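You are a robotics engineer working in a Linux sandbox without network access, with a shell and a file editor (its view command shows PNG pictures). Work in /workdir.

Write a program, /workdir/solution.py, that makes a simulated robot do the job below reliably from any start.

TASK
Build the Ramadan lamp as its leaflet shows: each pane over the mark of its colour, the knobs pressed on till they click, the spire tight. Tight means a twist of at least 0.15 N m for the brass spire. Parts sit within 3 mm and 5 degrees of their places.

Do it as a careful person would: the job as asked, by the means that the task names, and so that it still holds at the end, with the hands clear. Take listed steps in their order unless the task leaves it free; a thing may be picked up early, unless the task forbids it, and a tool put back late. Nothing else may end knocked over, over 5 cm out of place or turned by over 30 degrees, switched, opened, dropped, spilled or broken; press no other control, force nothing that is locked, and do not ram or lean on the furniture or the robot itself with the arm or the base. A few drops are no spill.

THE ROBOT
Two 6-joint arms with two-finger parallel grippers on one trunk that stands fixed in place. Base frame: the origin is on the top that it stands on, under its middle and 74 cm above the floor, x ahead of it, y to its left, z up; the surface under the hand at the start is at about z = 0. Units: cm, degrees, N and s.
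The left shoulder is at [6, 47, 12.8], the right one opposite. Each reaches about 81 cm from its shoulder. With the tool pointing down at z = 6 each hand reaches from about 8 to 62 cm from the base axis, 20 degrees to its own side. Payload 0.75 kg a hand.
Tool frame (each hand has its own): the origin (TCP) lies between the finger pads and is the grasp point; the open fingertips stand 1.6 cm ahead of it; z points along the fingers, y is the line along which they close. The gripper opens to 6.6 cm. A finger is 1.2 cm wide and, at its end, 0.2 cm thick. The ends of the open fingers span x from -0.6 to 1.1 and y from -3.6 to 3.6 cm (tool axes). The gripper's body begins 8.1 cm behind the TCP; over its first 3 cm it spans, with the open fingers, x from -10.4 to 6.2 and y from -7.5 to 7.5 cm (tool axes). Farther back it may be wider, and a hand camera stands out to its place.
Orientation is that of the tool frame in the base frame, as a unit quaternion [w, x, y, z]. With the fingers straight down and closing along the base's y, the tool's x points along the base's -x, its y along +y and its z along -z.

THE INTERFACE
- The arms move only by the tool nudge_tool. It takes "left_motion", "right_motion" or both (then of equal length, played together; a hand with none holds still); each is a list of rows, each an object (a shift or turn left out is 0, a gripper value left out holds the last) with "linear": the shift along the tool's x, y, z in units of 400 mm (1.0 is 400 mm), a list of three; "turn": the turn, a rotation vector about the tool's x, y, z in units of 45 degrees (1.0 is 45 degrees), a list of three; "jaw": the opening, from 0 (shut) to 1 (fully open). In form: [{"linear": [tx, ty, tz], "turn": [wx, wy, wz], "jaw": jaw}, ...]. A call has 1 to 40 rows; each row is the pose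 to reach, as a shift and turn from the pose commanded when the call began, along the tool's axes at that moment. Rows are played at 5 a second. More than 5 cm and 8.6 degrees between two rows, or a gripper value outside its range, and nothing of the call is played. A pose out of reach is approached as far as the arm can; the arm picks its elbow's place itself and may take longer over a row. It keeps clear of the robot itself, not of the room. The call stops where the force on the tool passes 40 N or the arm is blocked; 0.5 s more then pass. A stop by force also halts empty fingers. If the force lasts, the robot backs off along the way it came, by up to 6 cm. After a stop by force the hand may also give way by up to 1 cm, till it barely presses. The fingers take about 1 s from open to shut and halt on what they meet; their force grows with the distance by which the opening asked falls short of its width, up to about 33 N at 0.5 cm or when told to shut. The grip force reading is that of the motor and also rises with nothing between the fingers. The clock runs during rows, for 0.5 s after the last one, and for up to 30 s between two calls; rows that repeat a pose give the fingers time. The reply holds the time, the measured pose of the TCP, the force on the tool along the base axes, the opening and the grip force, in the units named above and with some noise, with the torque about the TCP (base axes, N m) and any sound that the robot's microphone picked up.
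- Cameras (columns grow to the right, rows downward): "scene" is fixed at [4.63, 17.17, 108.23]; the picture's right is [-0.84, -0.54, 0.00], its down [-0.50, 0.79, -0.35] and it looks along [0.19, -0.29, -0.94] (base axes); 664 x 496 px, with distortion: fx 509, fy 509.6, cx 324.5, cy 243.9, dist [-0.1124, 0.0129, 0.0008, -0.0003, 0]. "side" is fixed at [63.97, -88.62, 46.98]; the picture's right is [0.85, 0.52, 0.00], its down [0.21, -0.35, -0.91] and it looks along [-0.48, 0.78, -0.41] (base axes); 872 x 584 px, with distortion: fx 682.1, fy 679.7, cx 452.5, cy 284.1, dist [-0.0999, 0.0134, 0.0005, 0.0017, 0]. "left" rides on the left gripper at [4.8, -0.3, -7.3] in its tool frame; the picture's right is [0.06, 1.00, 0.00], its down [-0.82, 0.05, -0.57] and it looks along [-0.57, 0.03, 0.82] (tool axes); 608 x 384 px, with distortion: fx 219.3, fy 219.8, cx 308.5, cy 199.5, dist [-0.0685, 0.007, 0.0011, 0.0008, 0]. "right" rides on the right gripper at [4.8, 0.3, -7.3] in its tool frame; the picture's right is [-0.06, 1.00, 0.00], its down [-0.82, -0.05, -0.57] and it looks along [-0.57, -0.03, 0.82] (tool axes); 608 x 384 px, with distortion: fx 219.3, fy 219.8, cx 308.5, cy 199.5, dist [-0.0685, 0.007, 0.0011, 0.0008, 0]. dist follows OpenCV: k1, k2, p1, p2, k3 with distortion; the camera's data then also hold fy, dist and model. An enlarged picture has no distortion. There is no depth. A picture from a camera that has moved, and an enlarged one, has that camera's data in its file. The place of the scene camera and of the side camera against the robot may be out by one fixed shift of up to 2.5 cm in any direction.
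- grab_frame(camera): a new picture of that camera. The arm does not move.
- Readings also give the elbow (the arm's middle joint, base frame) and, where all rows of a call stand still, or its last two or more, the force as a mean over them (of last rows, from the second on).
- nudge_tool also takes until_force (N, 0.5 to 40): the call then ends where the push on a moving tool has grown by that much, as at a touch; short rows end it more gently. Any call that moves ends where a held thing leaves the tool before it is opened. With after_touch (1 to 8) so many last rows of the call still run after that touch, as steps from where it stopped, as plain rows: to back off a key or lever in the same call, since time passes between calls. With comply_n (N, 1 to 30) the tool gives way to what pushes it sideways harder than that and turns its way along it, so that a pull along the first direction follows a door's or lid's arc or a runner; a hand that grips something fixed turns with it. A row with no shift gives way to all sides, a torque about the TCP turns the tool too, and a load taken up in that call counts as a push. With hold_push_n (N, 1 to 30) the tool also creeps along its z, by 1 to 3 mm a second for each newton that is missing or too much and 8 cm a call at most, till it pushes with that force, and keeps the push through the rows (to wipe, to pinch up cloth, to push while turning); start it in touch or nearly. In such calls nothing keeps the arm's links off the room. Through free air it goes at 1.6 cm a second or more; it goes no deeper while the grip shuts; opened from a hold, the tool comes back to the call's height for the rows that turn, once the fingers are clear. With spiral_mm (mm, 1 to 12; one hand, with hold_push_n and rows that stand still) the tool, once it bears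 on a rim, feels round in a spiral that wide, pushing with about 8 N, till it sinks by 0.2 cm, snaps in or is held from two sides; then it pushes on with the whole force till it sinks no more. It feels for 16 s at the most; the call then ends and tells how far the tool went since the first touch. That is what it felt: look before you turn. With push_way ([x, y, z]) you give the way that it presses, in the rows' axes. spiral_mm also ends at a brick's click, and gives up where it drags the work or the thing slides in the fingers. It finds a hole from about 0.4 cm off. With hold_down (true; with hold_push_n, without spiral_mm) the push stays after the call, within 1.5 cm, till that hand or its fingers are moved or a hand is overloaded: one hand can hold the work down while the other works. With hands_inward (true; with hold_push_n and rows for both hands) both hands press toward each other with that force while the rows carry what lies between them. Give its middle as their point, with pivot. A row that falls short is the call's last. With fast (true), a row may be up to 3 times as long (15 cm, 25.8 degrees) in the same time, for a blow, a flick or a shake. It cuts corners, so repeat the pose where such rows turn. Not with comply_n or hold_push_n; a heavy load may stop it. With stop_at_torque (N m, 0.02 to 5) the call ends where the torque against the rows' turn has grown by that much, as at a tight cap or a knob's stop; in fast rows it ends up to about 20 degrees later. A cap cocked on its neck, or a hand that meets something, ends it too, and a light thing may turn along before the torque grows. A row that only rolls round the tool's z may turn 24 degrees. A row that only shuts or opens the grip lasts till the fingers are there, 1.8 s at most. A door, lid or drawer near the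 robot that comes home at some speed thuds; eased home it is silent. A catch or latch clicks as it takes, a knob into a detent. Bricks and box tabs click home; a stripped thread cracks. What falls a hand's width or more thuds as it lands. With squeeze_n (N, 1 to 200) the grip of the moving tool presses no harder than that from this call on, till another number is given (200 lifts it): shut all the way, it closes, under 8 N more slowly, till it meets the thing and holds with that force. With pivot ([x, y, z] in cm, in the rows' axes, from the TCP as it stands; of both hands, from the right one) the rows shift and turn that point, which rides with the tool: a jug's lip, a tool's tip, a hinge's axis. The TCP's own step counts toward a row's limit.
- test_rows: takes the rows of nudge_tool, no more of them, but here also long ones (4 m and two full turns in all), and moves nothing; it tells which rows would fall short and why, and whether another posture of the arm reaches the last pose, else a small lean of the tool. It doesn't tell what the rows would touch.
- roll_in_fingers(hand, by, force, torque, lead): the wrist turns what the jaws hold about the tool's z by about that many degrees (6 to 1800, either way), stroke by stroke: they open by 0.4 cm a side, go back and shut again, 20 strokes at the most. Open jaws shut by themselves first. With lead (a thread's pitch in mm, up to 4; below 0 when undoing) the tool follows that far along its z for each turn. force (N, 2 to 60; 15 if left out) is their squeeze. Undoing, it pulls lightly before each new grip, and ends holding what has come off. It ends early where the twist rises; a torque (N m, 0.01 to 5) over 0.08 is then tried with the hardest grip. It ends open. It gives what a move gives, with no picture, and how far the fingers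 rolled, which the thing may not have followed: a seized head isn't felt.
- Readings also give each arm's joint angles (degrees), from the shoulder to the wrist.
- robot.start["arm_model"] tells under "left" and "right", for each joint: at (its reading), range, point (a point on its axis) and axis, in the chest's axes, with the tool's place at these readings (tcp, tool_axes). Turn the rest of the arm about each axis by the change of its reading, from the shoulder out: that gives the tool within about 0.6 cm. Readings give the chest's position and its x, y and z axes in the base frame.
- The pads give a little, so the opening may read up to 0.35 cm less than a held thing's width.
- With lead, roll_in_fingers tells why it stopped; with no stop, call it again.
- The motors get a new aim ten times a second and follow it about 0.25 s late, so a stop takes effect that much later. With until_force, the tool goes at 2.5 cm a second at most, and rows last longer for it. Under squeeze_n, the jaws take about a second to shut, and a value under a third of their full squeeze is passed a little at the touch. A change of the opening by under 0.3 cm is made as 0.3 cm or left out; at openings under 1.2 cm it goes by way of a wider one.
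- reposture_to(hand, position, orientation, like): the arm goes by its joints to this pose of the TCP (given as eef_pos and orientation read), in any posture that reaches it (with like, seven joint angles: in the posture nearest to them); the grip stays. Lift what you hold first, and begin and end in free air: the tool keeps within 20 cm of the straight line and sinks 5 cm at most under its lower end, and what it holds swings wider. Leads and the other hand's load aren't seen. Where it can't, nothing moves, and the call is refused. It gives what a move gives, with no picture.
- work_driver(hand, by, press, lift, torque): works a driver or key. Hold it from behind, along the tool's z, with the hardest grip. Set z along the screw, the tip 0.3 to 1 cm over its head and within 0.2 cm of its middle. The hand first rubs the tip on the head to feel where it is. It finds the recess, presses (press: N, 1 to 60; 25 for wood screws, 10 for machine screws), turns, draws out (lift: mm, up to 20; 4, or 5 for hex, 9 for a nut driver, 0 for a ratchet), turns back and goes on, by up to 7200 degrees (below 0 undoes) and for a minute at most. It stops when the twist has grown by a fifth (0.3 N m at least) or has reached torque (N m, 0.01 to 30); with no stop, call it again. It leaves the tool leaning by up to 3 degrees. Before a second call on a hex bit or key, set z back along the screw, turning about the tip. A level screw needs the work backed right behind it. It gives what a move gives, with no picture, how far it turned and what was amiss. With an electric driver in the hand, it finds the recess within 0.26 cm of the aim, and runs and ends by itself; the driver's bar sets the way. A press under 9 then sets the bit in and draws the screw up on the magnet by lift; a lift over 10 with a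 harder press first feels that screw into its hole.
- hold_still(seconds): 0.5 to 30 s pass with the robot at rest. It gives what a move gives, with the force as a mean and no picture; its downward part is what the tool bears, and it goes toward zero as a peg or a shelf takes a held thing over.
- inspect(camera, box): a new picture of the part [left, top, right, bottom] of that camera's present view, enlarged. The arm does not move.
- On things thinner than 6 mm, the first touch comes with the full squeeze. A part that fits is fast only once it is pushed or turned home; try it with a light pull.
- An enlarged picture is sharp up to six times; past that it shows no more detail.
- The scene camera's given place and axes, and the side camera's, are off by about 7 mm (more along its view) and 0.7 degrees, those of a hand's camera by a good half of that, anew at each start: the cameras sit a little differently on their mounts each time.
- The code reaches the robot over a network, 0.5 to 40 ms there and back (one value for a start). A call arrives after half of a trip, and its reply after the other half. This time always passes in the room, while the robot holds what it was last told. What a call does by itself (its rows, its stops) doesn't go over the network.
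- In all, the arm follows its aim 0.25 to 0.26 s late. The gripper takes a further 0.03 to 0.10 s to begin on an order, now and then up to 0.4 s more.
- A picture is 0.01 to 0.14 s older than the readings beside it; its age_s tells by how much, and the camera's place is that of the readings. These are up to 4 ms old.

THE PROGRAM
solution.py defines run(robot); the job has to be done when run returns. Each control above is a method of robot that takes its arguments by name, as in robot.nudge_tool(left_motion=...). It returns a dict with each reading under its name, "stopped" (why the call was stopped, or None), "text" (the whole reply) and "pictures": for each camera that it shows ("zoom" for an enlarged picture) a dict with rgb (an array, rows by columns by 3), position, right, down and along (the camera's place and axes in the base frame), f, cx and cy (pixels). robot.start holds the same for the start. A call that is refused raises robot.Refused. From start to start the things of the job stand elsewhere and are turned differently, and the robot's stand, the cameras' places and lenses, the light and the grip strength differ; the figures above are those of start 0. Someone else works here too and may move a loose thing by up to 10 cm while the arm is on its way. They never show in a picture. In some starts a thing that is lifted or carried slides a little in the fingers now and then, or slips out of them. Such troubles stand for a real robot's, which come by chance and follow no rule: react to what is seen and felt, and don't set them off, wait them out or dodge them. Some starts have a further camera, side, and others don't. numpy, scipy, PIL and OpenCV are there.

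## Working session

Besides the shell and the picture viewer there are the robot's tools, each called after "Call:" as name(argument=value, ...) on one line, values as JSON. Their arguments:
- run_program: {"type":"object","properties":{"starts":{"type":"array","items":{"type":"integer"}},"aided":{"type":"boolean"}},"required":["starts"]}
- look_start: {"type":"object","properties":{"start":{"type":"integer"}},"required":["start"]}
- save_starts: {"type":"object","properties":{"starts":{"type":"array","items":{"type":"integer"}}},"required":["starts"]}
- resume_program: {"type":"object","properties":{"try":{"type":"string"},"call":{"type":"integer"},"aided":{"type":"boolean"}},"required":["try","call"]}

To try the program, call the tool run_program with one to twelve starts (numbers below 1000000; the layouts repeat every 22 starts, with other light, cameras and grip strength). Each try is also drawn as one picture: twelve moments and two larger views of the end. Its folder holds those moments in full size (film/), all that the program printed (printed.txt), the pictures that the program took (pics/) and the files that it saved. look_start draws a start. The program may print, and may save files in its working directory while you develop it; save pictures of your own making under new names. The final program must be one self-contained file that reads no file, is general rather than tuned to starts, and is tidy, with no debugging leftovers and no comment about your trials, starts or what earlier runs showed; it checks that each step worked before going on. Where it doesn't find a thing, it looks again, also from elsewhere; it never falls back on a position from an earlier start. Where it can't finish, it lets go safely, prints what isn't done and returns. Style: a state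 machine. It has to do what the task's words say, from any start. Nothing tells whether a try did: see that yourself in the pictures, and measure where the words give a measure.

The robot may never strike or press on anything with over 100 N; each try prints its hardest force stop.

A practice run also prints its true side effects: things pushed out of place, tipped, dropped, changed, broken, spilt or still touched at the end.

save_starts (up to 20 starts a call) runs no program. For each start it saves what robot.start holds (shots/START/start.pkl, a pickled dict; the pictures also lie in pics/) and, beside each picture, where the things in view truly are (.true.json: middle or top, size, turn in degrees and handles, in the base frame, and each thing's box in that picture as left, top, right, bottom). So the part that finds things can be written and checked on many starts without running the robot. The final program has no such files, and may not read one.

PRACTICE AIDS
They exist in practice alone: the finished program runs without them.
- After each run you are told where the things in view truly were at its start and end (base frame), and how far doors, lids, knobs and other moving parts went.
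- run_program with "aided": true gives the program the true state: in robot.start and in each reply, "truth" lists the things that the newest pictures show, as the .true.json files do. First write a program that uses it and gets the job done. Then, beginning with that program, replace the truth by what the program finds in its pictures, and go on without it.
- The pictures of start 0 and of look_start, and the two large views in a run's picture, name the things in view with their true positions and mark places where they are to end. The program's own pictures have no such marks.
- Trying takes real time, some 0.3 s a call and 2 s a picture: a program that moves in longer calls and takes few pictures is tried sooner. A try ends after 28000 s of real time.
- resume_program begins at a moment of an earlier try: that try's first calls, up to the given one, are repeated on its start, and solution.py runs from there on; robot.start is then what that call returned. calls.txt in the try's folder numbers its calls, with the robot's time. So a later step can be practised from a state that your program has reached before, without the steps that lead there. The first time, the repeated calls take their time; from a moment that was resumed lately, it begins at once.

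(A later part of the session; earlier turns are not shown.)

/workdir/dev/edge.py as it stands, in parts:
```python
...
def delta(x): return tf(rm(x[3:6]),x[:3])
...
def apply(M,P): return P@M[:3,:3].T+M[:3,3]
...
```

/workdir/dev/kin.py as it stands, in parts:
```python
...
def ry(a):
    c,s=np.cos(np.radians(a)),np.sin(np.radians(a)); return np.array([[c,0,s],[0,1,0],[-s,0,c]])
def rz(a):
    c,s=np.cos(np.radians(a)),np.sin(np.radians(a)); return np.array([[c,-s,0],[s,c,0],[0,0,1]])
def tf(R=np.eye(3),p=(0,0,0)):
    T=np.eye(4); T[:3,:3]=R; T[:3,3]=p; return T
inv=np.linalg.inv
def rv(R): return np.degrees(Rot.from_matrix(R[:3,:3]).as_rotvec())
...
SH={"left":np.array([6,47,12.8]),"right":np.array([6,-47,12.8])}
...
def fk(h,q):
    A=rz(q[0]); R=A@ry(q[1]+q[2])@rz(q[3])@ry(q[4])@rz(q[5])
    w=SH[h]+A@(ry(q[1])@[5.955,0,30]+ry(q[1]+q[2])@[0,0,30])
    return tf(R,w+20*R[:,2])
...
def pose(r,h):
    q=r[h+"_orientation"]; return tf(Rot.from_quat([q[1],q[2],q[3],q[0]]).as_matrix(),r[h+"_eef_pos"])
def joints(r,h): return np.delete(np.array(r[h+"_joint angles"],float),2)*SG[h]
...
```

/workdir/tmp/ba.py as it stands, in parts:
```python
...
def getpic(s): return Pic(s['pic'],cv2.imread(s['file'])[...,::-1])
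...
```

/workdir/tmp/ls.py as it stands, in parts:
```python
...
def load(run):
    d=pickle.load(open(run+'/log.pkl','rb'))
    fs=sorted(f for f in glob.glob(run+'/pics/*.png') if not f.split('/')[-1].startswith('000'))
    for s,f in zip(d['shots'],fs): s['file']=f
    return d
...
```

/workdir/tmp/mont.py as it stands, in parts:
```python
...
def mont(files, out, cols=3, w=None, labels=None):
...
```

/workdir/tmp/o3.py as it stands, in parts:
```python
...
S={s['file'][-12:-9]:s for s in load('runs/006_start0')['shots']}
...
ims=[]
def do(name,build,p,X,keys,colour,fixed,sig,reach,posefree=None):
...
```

View /workdir/tmp/a.png

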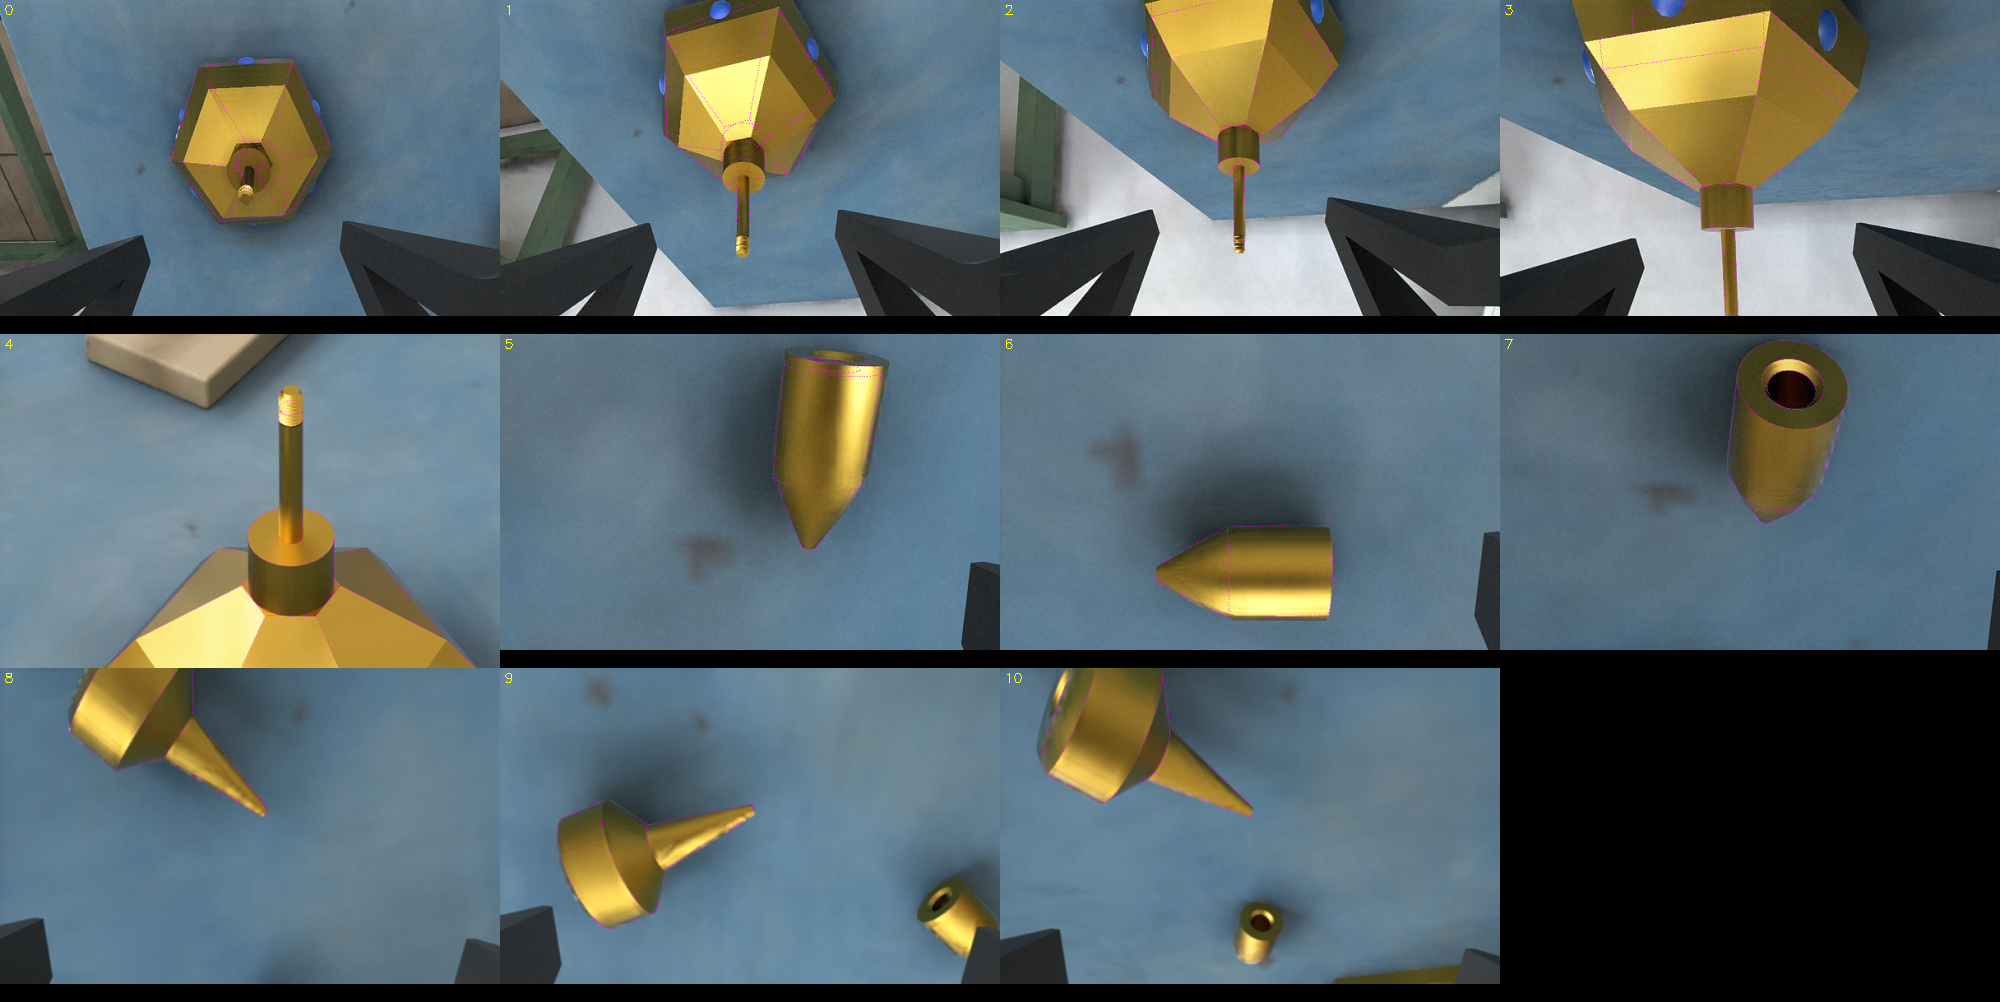

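```bash
cd /workdir; cat > tmp/o4.py <<'E'
from o3 import *
S.update({'7'+s['file'][-12:-9]:s for s in load('runs/007_start0')['shots']})
S2={'z':dict(pic=__import__('json').load(open('runs/002_start0/pics/009_zoom.json')),file='runs/002_start0/pics/009_zoom.png')}; S.update(S2)
DO.update(a0=4.3,z0=.6,z1=2.2,z2=3.65,a2=3.75,z3=5.6,a3=1.17,neck=1.2,z4=7.3,tip=12.3)
do('dome',dome,DO,tf(rz(92),[38.5,-50.7,0]),['091','096+097','7023','s010','z'],yellow,['z1','a1'],[1.5,1.5,.7,2,2,2],.3)
mont(ims,'tmp/a.png',3,600)
E
cat > tmp/cal2.py <<'E'
import sys; sys.path[:0]=['dev','tmp']
from edge import *
import pickle
from scipy.optimize import least_squares
np.set_printoptions(precision=2,suppress=True,linewidth=200)
D=pickle.load(open('tmp/cal.pkl','rb')); F=tf(rz(-77),[30,.8,0]); P0=tf(p=F[:3,3]+[0,0,12])
def grav(h,q):
    s2=np.sin(np.radians(q[1]+11)); s3=np.sin(np.radians(q[1]+q[2])); R=fk(h,q)[:3,:3]; z=R[:,2]
    A=rz(q[0]); a2=A[:,1]; a4=A@ry(q[1]+q[2])[:,2]; a5=A@ry(q[1]+q[2])@rz(q[3])[:,1]
    t=np.cross(z,[0,0,-1]); t6=np.cross(R[:,0],[0,0,-1])@z
    return np.array([0,s2+.6*s3+.2*t@a2,s3+.4*t@a2,t@a4,t@a5,t6])
for h in SH:
    d=[x for x in D if x[0]==h]; Mo=inv(pose(d[0][1],h))@d[0][2]
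    for name,use in (('mount',[]),('off',range(6,12)),('off+grav',range(6,18)),('+base',range(6,24)),('+gain',range(6,30))):
        idx=list(range(6))+list(use)+[30,31,32]
        def res(v,raw=False):
            x=np.zeros(33); x[idx]=v; out=[]
            for _,r,C,Ct in d:
                q=joints(r,h); T=C@inv(Mo)
                Tt=delta(x[18:24]*[1,1,1,1,1,1])@fk(h,q+x[6:12]+x[12:18]*grav(h,q)+x[24:30]*q/100)@inv(fk(h,q))@T
                E=inv(P0)@Tt@Mo@delta(x[:6])@inv(Ct)@P0@delta(np.array([x[30],x[31],0,0,0,x[32]]))
                out.append(np.r_[E[:3,3],rv(E)])
            if raw: return np.array(out),x
            return np.r_[(np.array(out)/[.03,.03,.03,.1,.1,.1]).ravel(),x/np.r_[[.4]*3,[1]*3,[2]*12,[.3]*3,[.5]*3,[1]*6,.05,.05,.4]]
        o,x=res(least_squares(res,np.zeros(len(idx))).x,True); print(h,name,np.sqrt((o**2).mean(0)).round(3), x[idx] if name in('off','off+grav') else '')
E
rm tmp/?.png; python3 tmp/o4.py; python3 tmp/cal2.py
```

```text
rms 0.9975770395120384
rms 0.4122148752706444
dome {'a0': 3.956, 'z0': 0.925, 'a1': 4.8, 'z1': 2.2, 'a2': 3.938, 'z2': 3.589, 'a3': 1.232, 'z3': 5.595, 'neck': 1.238, 'z4': 7.378, 'rod': 0.336, 'tip': 12.401, 'pc': 0.143}
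left mount [0.05 0.07 0.12 0.96 0.78 0.29] 
left off [0.02 0.02 0.04 0.07 0.09 0.04] [-0.2   0.08  0.45  0.36 -0.19  0.15  0.74 -0.53  0.37 -1.37 -0.16  0.4   0.02 -0.02 -0.35]
left off+grav [0.02 0.02 0.04 0.06 0.09 0.04] [-0.2   0.05  0.49  0.35 -0.2   0.18  0.75 -0.55  0.19 -1.38 -0.1   0.37 -0.    0.01  0.1   0.18  0.14 -0.01  0.01 -0.02 -0.35]
left +base [0.01 0.01 0.01 0.04 0.04 0.03] 
left +gain [0.01 0.01 0.01 0.04 0.04 0.03] 
right mount [0.08 0.12 0.25 0.83 0.72 0.34] 
right off [0.01 0.02 0.02 0.04 0.08 0.03] [ 0.28  0.38 -0.03  0.02  0.98  0.12  0.6   0.18 -0.44 -1.62  0.5  -0.98  0.   -0.01  0.47]
right off+grav [0.02 0.02 0.02 0.04 0.06 0.02] [ 0.28  0.35  0.02  0.02  0.98  0.12  0.6   0.01 -1.08 -1.62  0.59 -0.99 -0.    0.12  0.54  0.2  -0.01  0.    0.   -0.01  0.46]
right +base [0.01 0.01 0.01 0.02 0.03 0.02] 
right +gain [0.01 0.01 0.01 0.02 0.03 0.02] 
```

View /workdir/tmp/a.png

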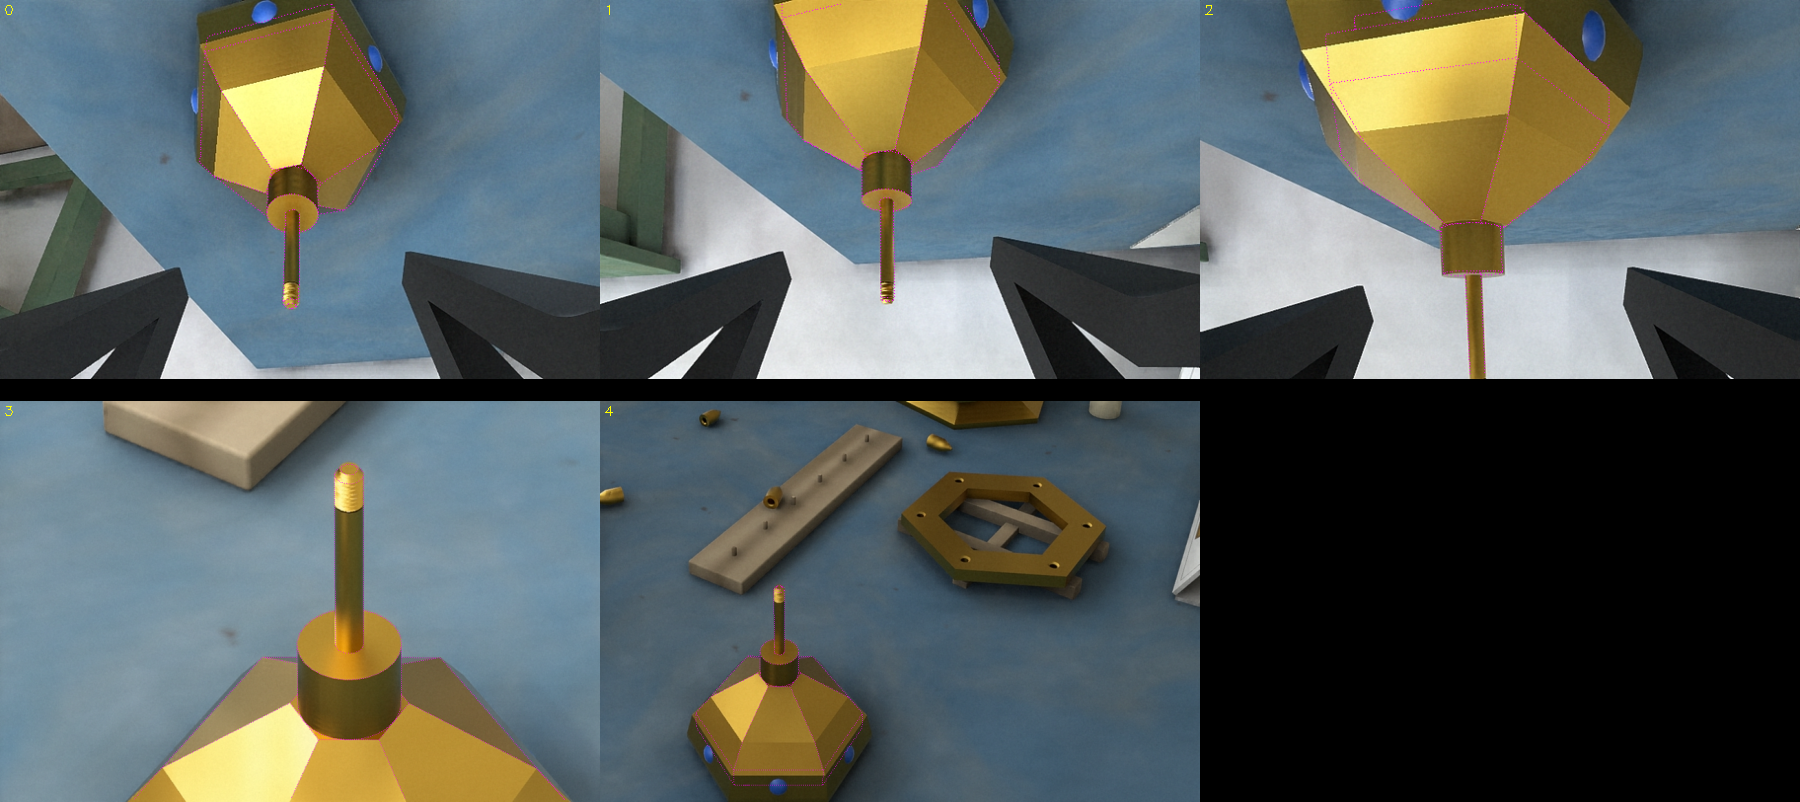

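```bash
cd /workdir
cat > tmp/o4.py <<'E'
from o3 import *
S.update({'7'+s['file'][-12:-9]:s for s in load('runs/007_start0')['shots']})
S2={'z':dict(pic=__import__('json').load(open('runs/002_start0/pics/009_zoom.json')),file='runs/002_start0/pics/009_zoom.png')}; S.update(S2)
DO.update(a0=4.3,z0=.6,z1=2.4,z2=3.8,a2=3.5,z3=5.6,a3=1.1,neck=1.1,z4=7.2,tip=11.7)
do('dome',dome,DO,tf(rz(92),[38.5,-50.7,0]),['091','096+097','7023','s010','z','086'],yellow,['tip','a1'],[1.5,1.5,.7,2,2,2],.3)
# fingers
FI=dict(xa=.6,xb=-.6,tip=1.6,t=.2,x1=1.5,x2=-1.2,z1=-4.,y1=2.2,g=.0,g1=0.1)
from scipy.optimize import least_squares
js=[s for s in load('runs/007_start0')['shots'] if s['tag'] in('jaw','jawz')]
for s in js:
    p=getpic(s); M=inv(pose(s['r'],'right'))@p.C@delta(np.array([.28,.35,.02,.02,.98,.12]))
    if s['tag']=='jawz' and s is not js[3] and s is not js[7]:
        im=p.rgb[...,::-1].copy(); w=s['r']['right_gripper_width']; print(w)
        for sg in (-1,1):
            for P,c in (((.6,sg*w/2,1.6),(0,0,255)),((-.6,sg*w/2,1.6),(0,255,0)),((.6,sg*w/2,0),(255,0,0)),((-.6,sg*w/2,0),(255,255,0))):
                u=p.px(apply(inv(M),np.array(P))); cv2.circle(im,tuple(u.round().astype(int)),2,c,-1)
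        ims.append(im)
mont(ims,'tmp/a.png',3,600)
E
rm tmp/?.png; python3 tmp/o4.py
```

```text
rms 1.1506207226004905
rms 0.5631723596939657
dome {'a0': 4.136, 'z0': 0.723, 'a1': 4.8, 'z1': 2.14, 'a2': 3.905, 'z2': 3.525, 'a3': 1.219, 'z3': 5.502, 'neck': 1.225, 'z4': 7.239, 'rod': 0.334, 'tip': 11.7, 'pc': 0.068}
6.56
2.98
0.0
```

View /workdir/tmp/a.png

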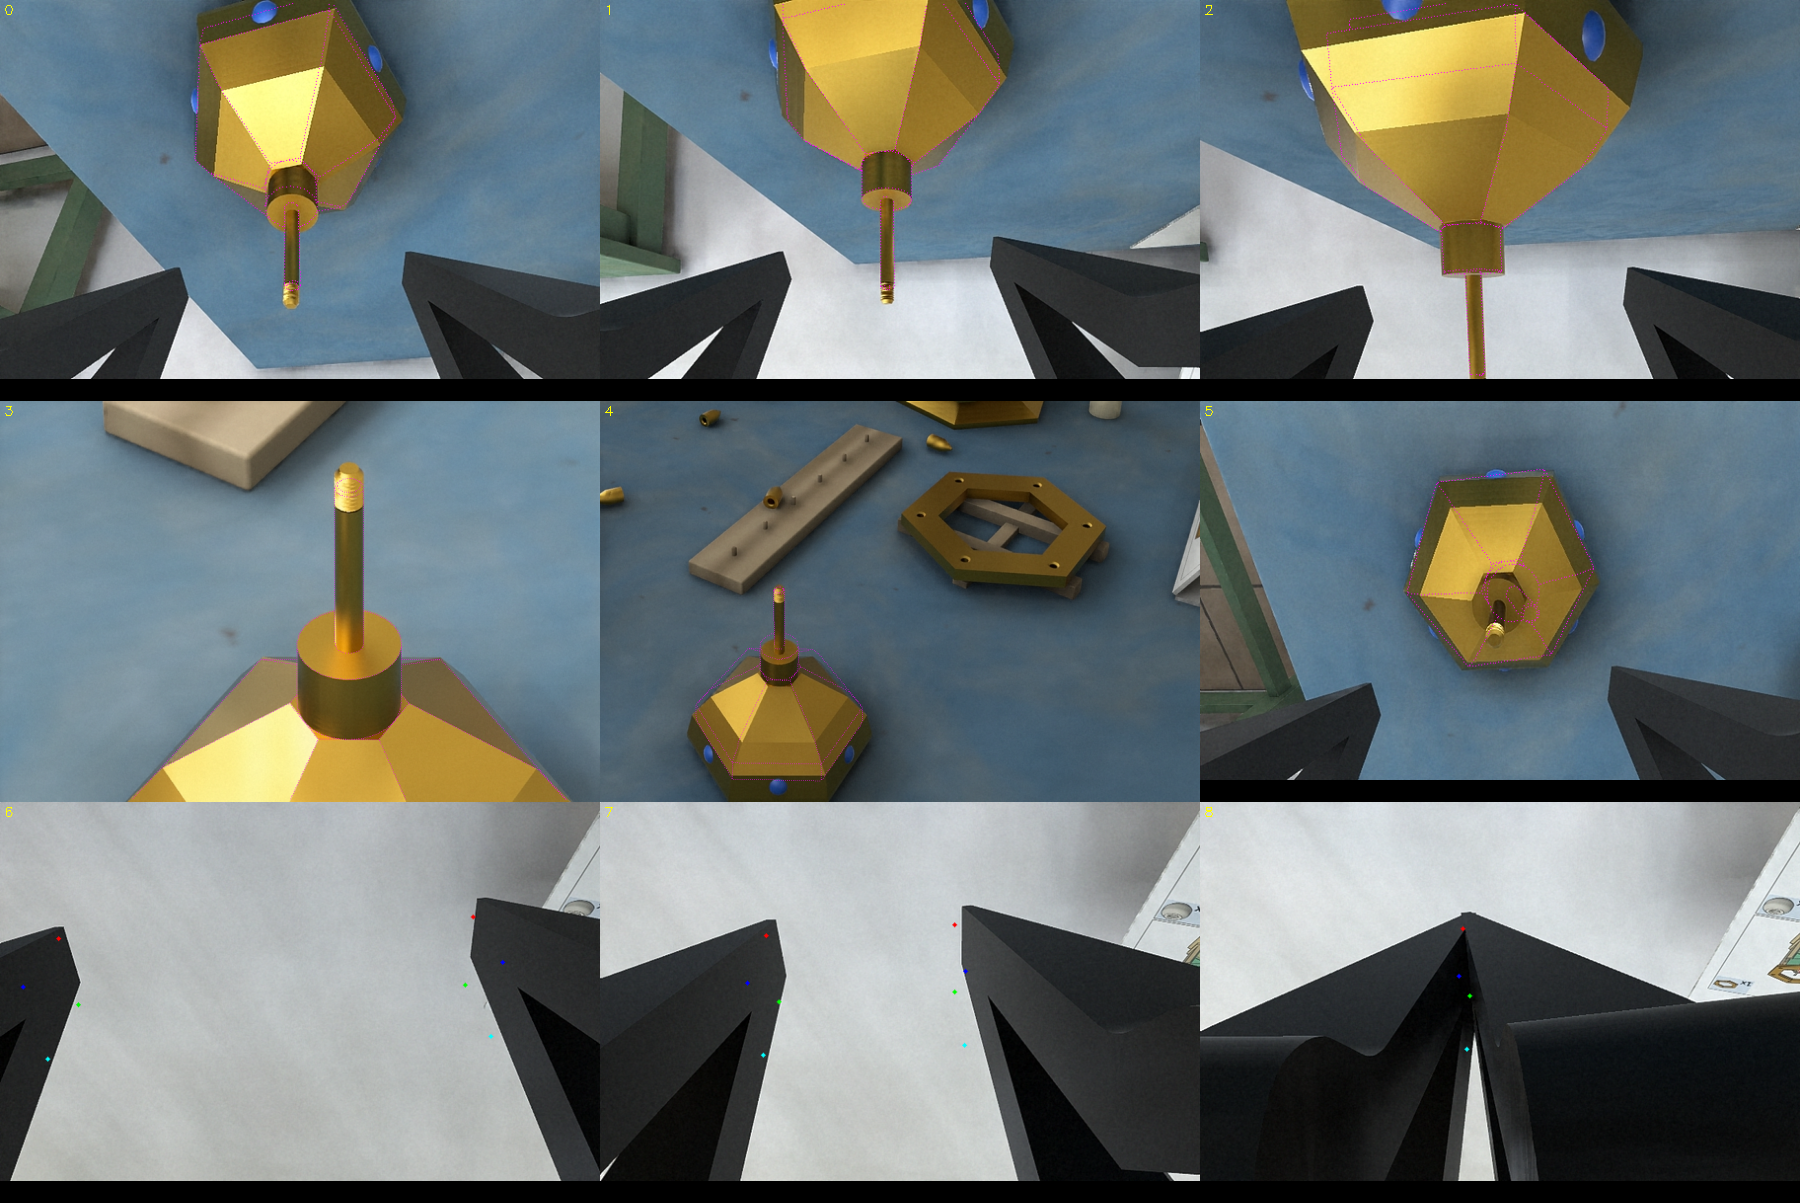

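```bash
cd /workdir; ls; ls dev tmp runs; wc -l dev/*.py
```

```text
dev
pics
runs
shots
solution.py
start0
tmp
dev:
__pycache__
edge.py
kin.py
shapes.py
simple.py

runs:
002_start0
003_start0
003_start1
003_start2
003_start3
004_start0
005_start0
006_start0
007_start0

tmp:
a.png
ba.py
cal.pkl
cal.py
cal2.py
fr.pkl
fr2.pkl
ls.py
mont.py
o1.py
o2.py
o3.py
o4.py
  113 dev/edge.py
   41 dev/kin.py
   57 dev/shapes.py
   47 dev/simple.py
  258 total
```

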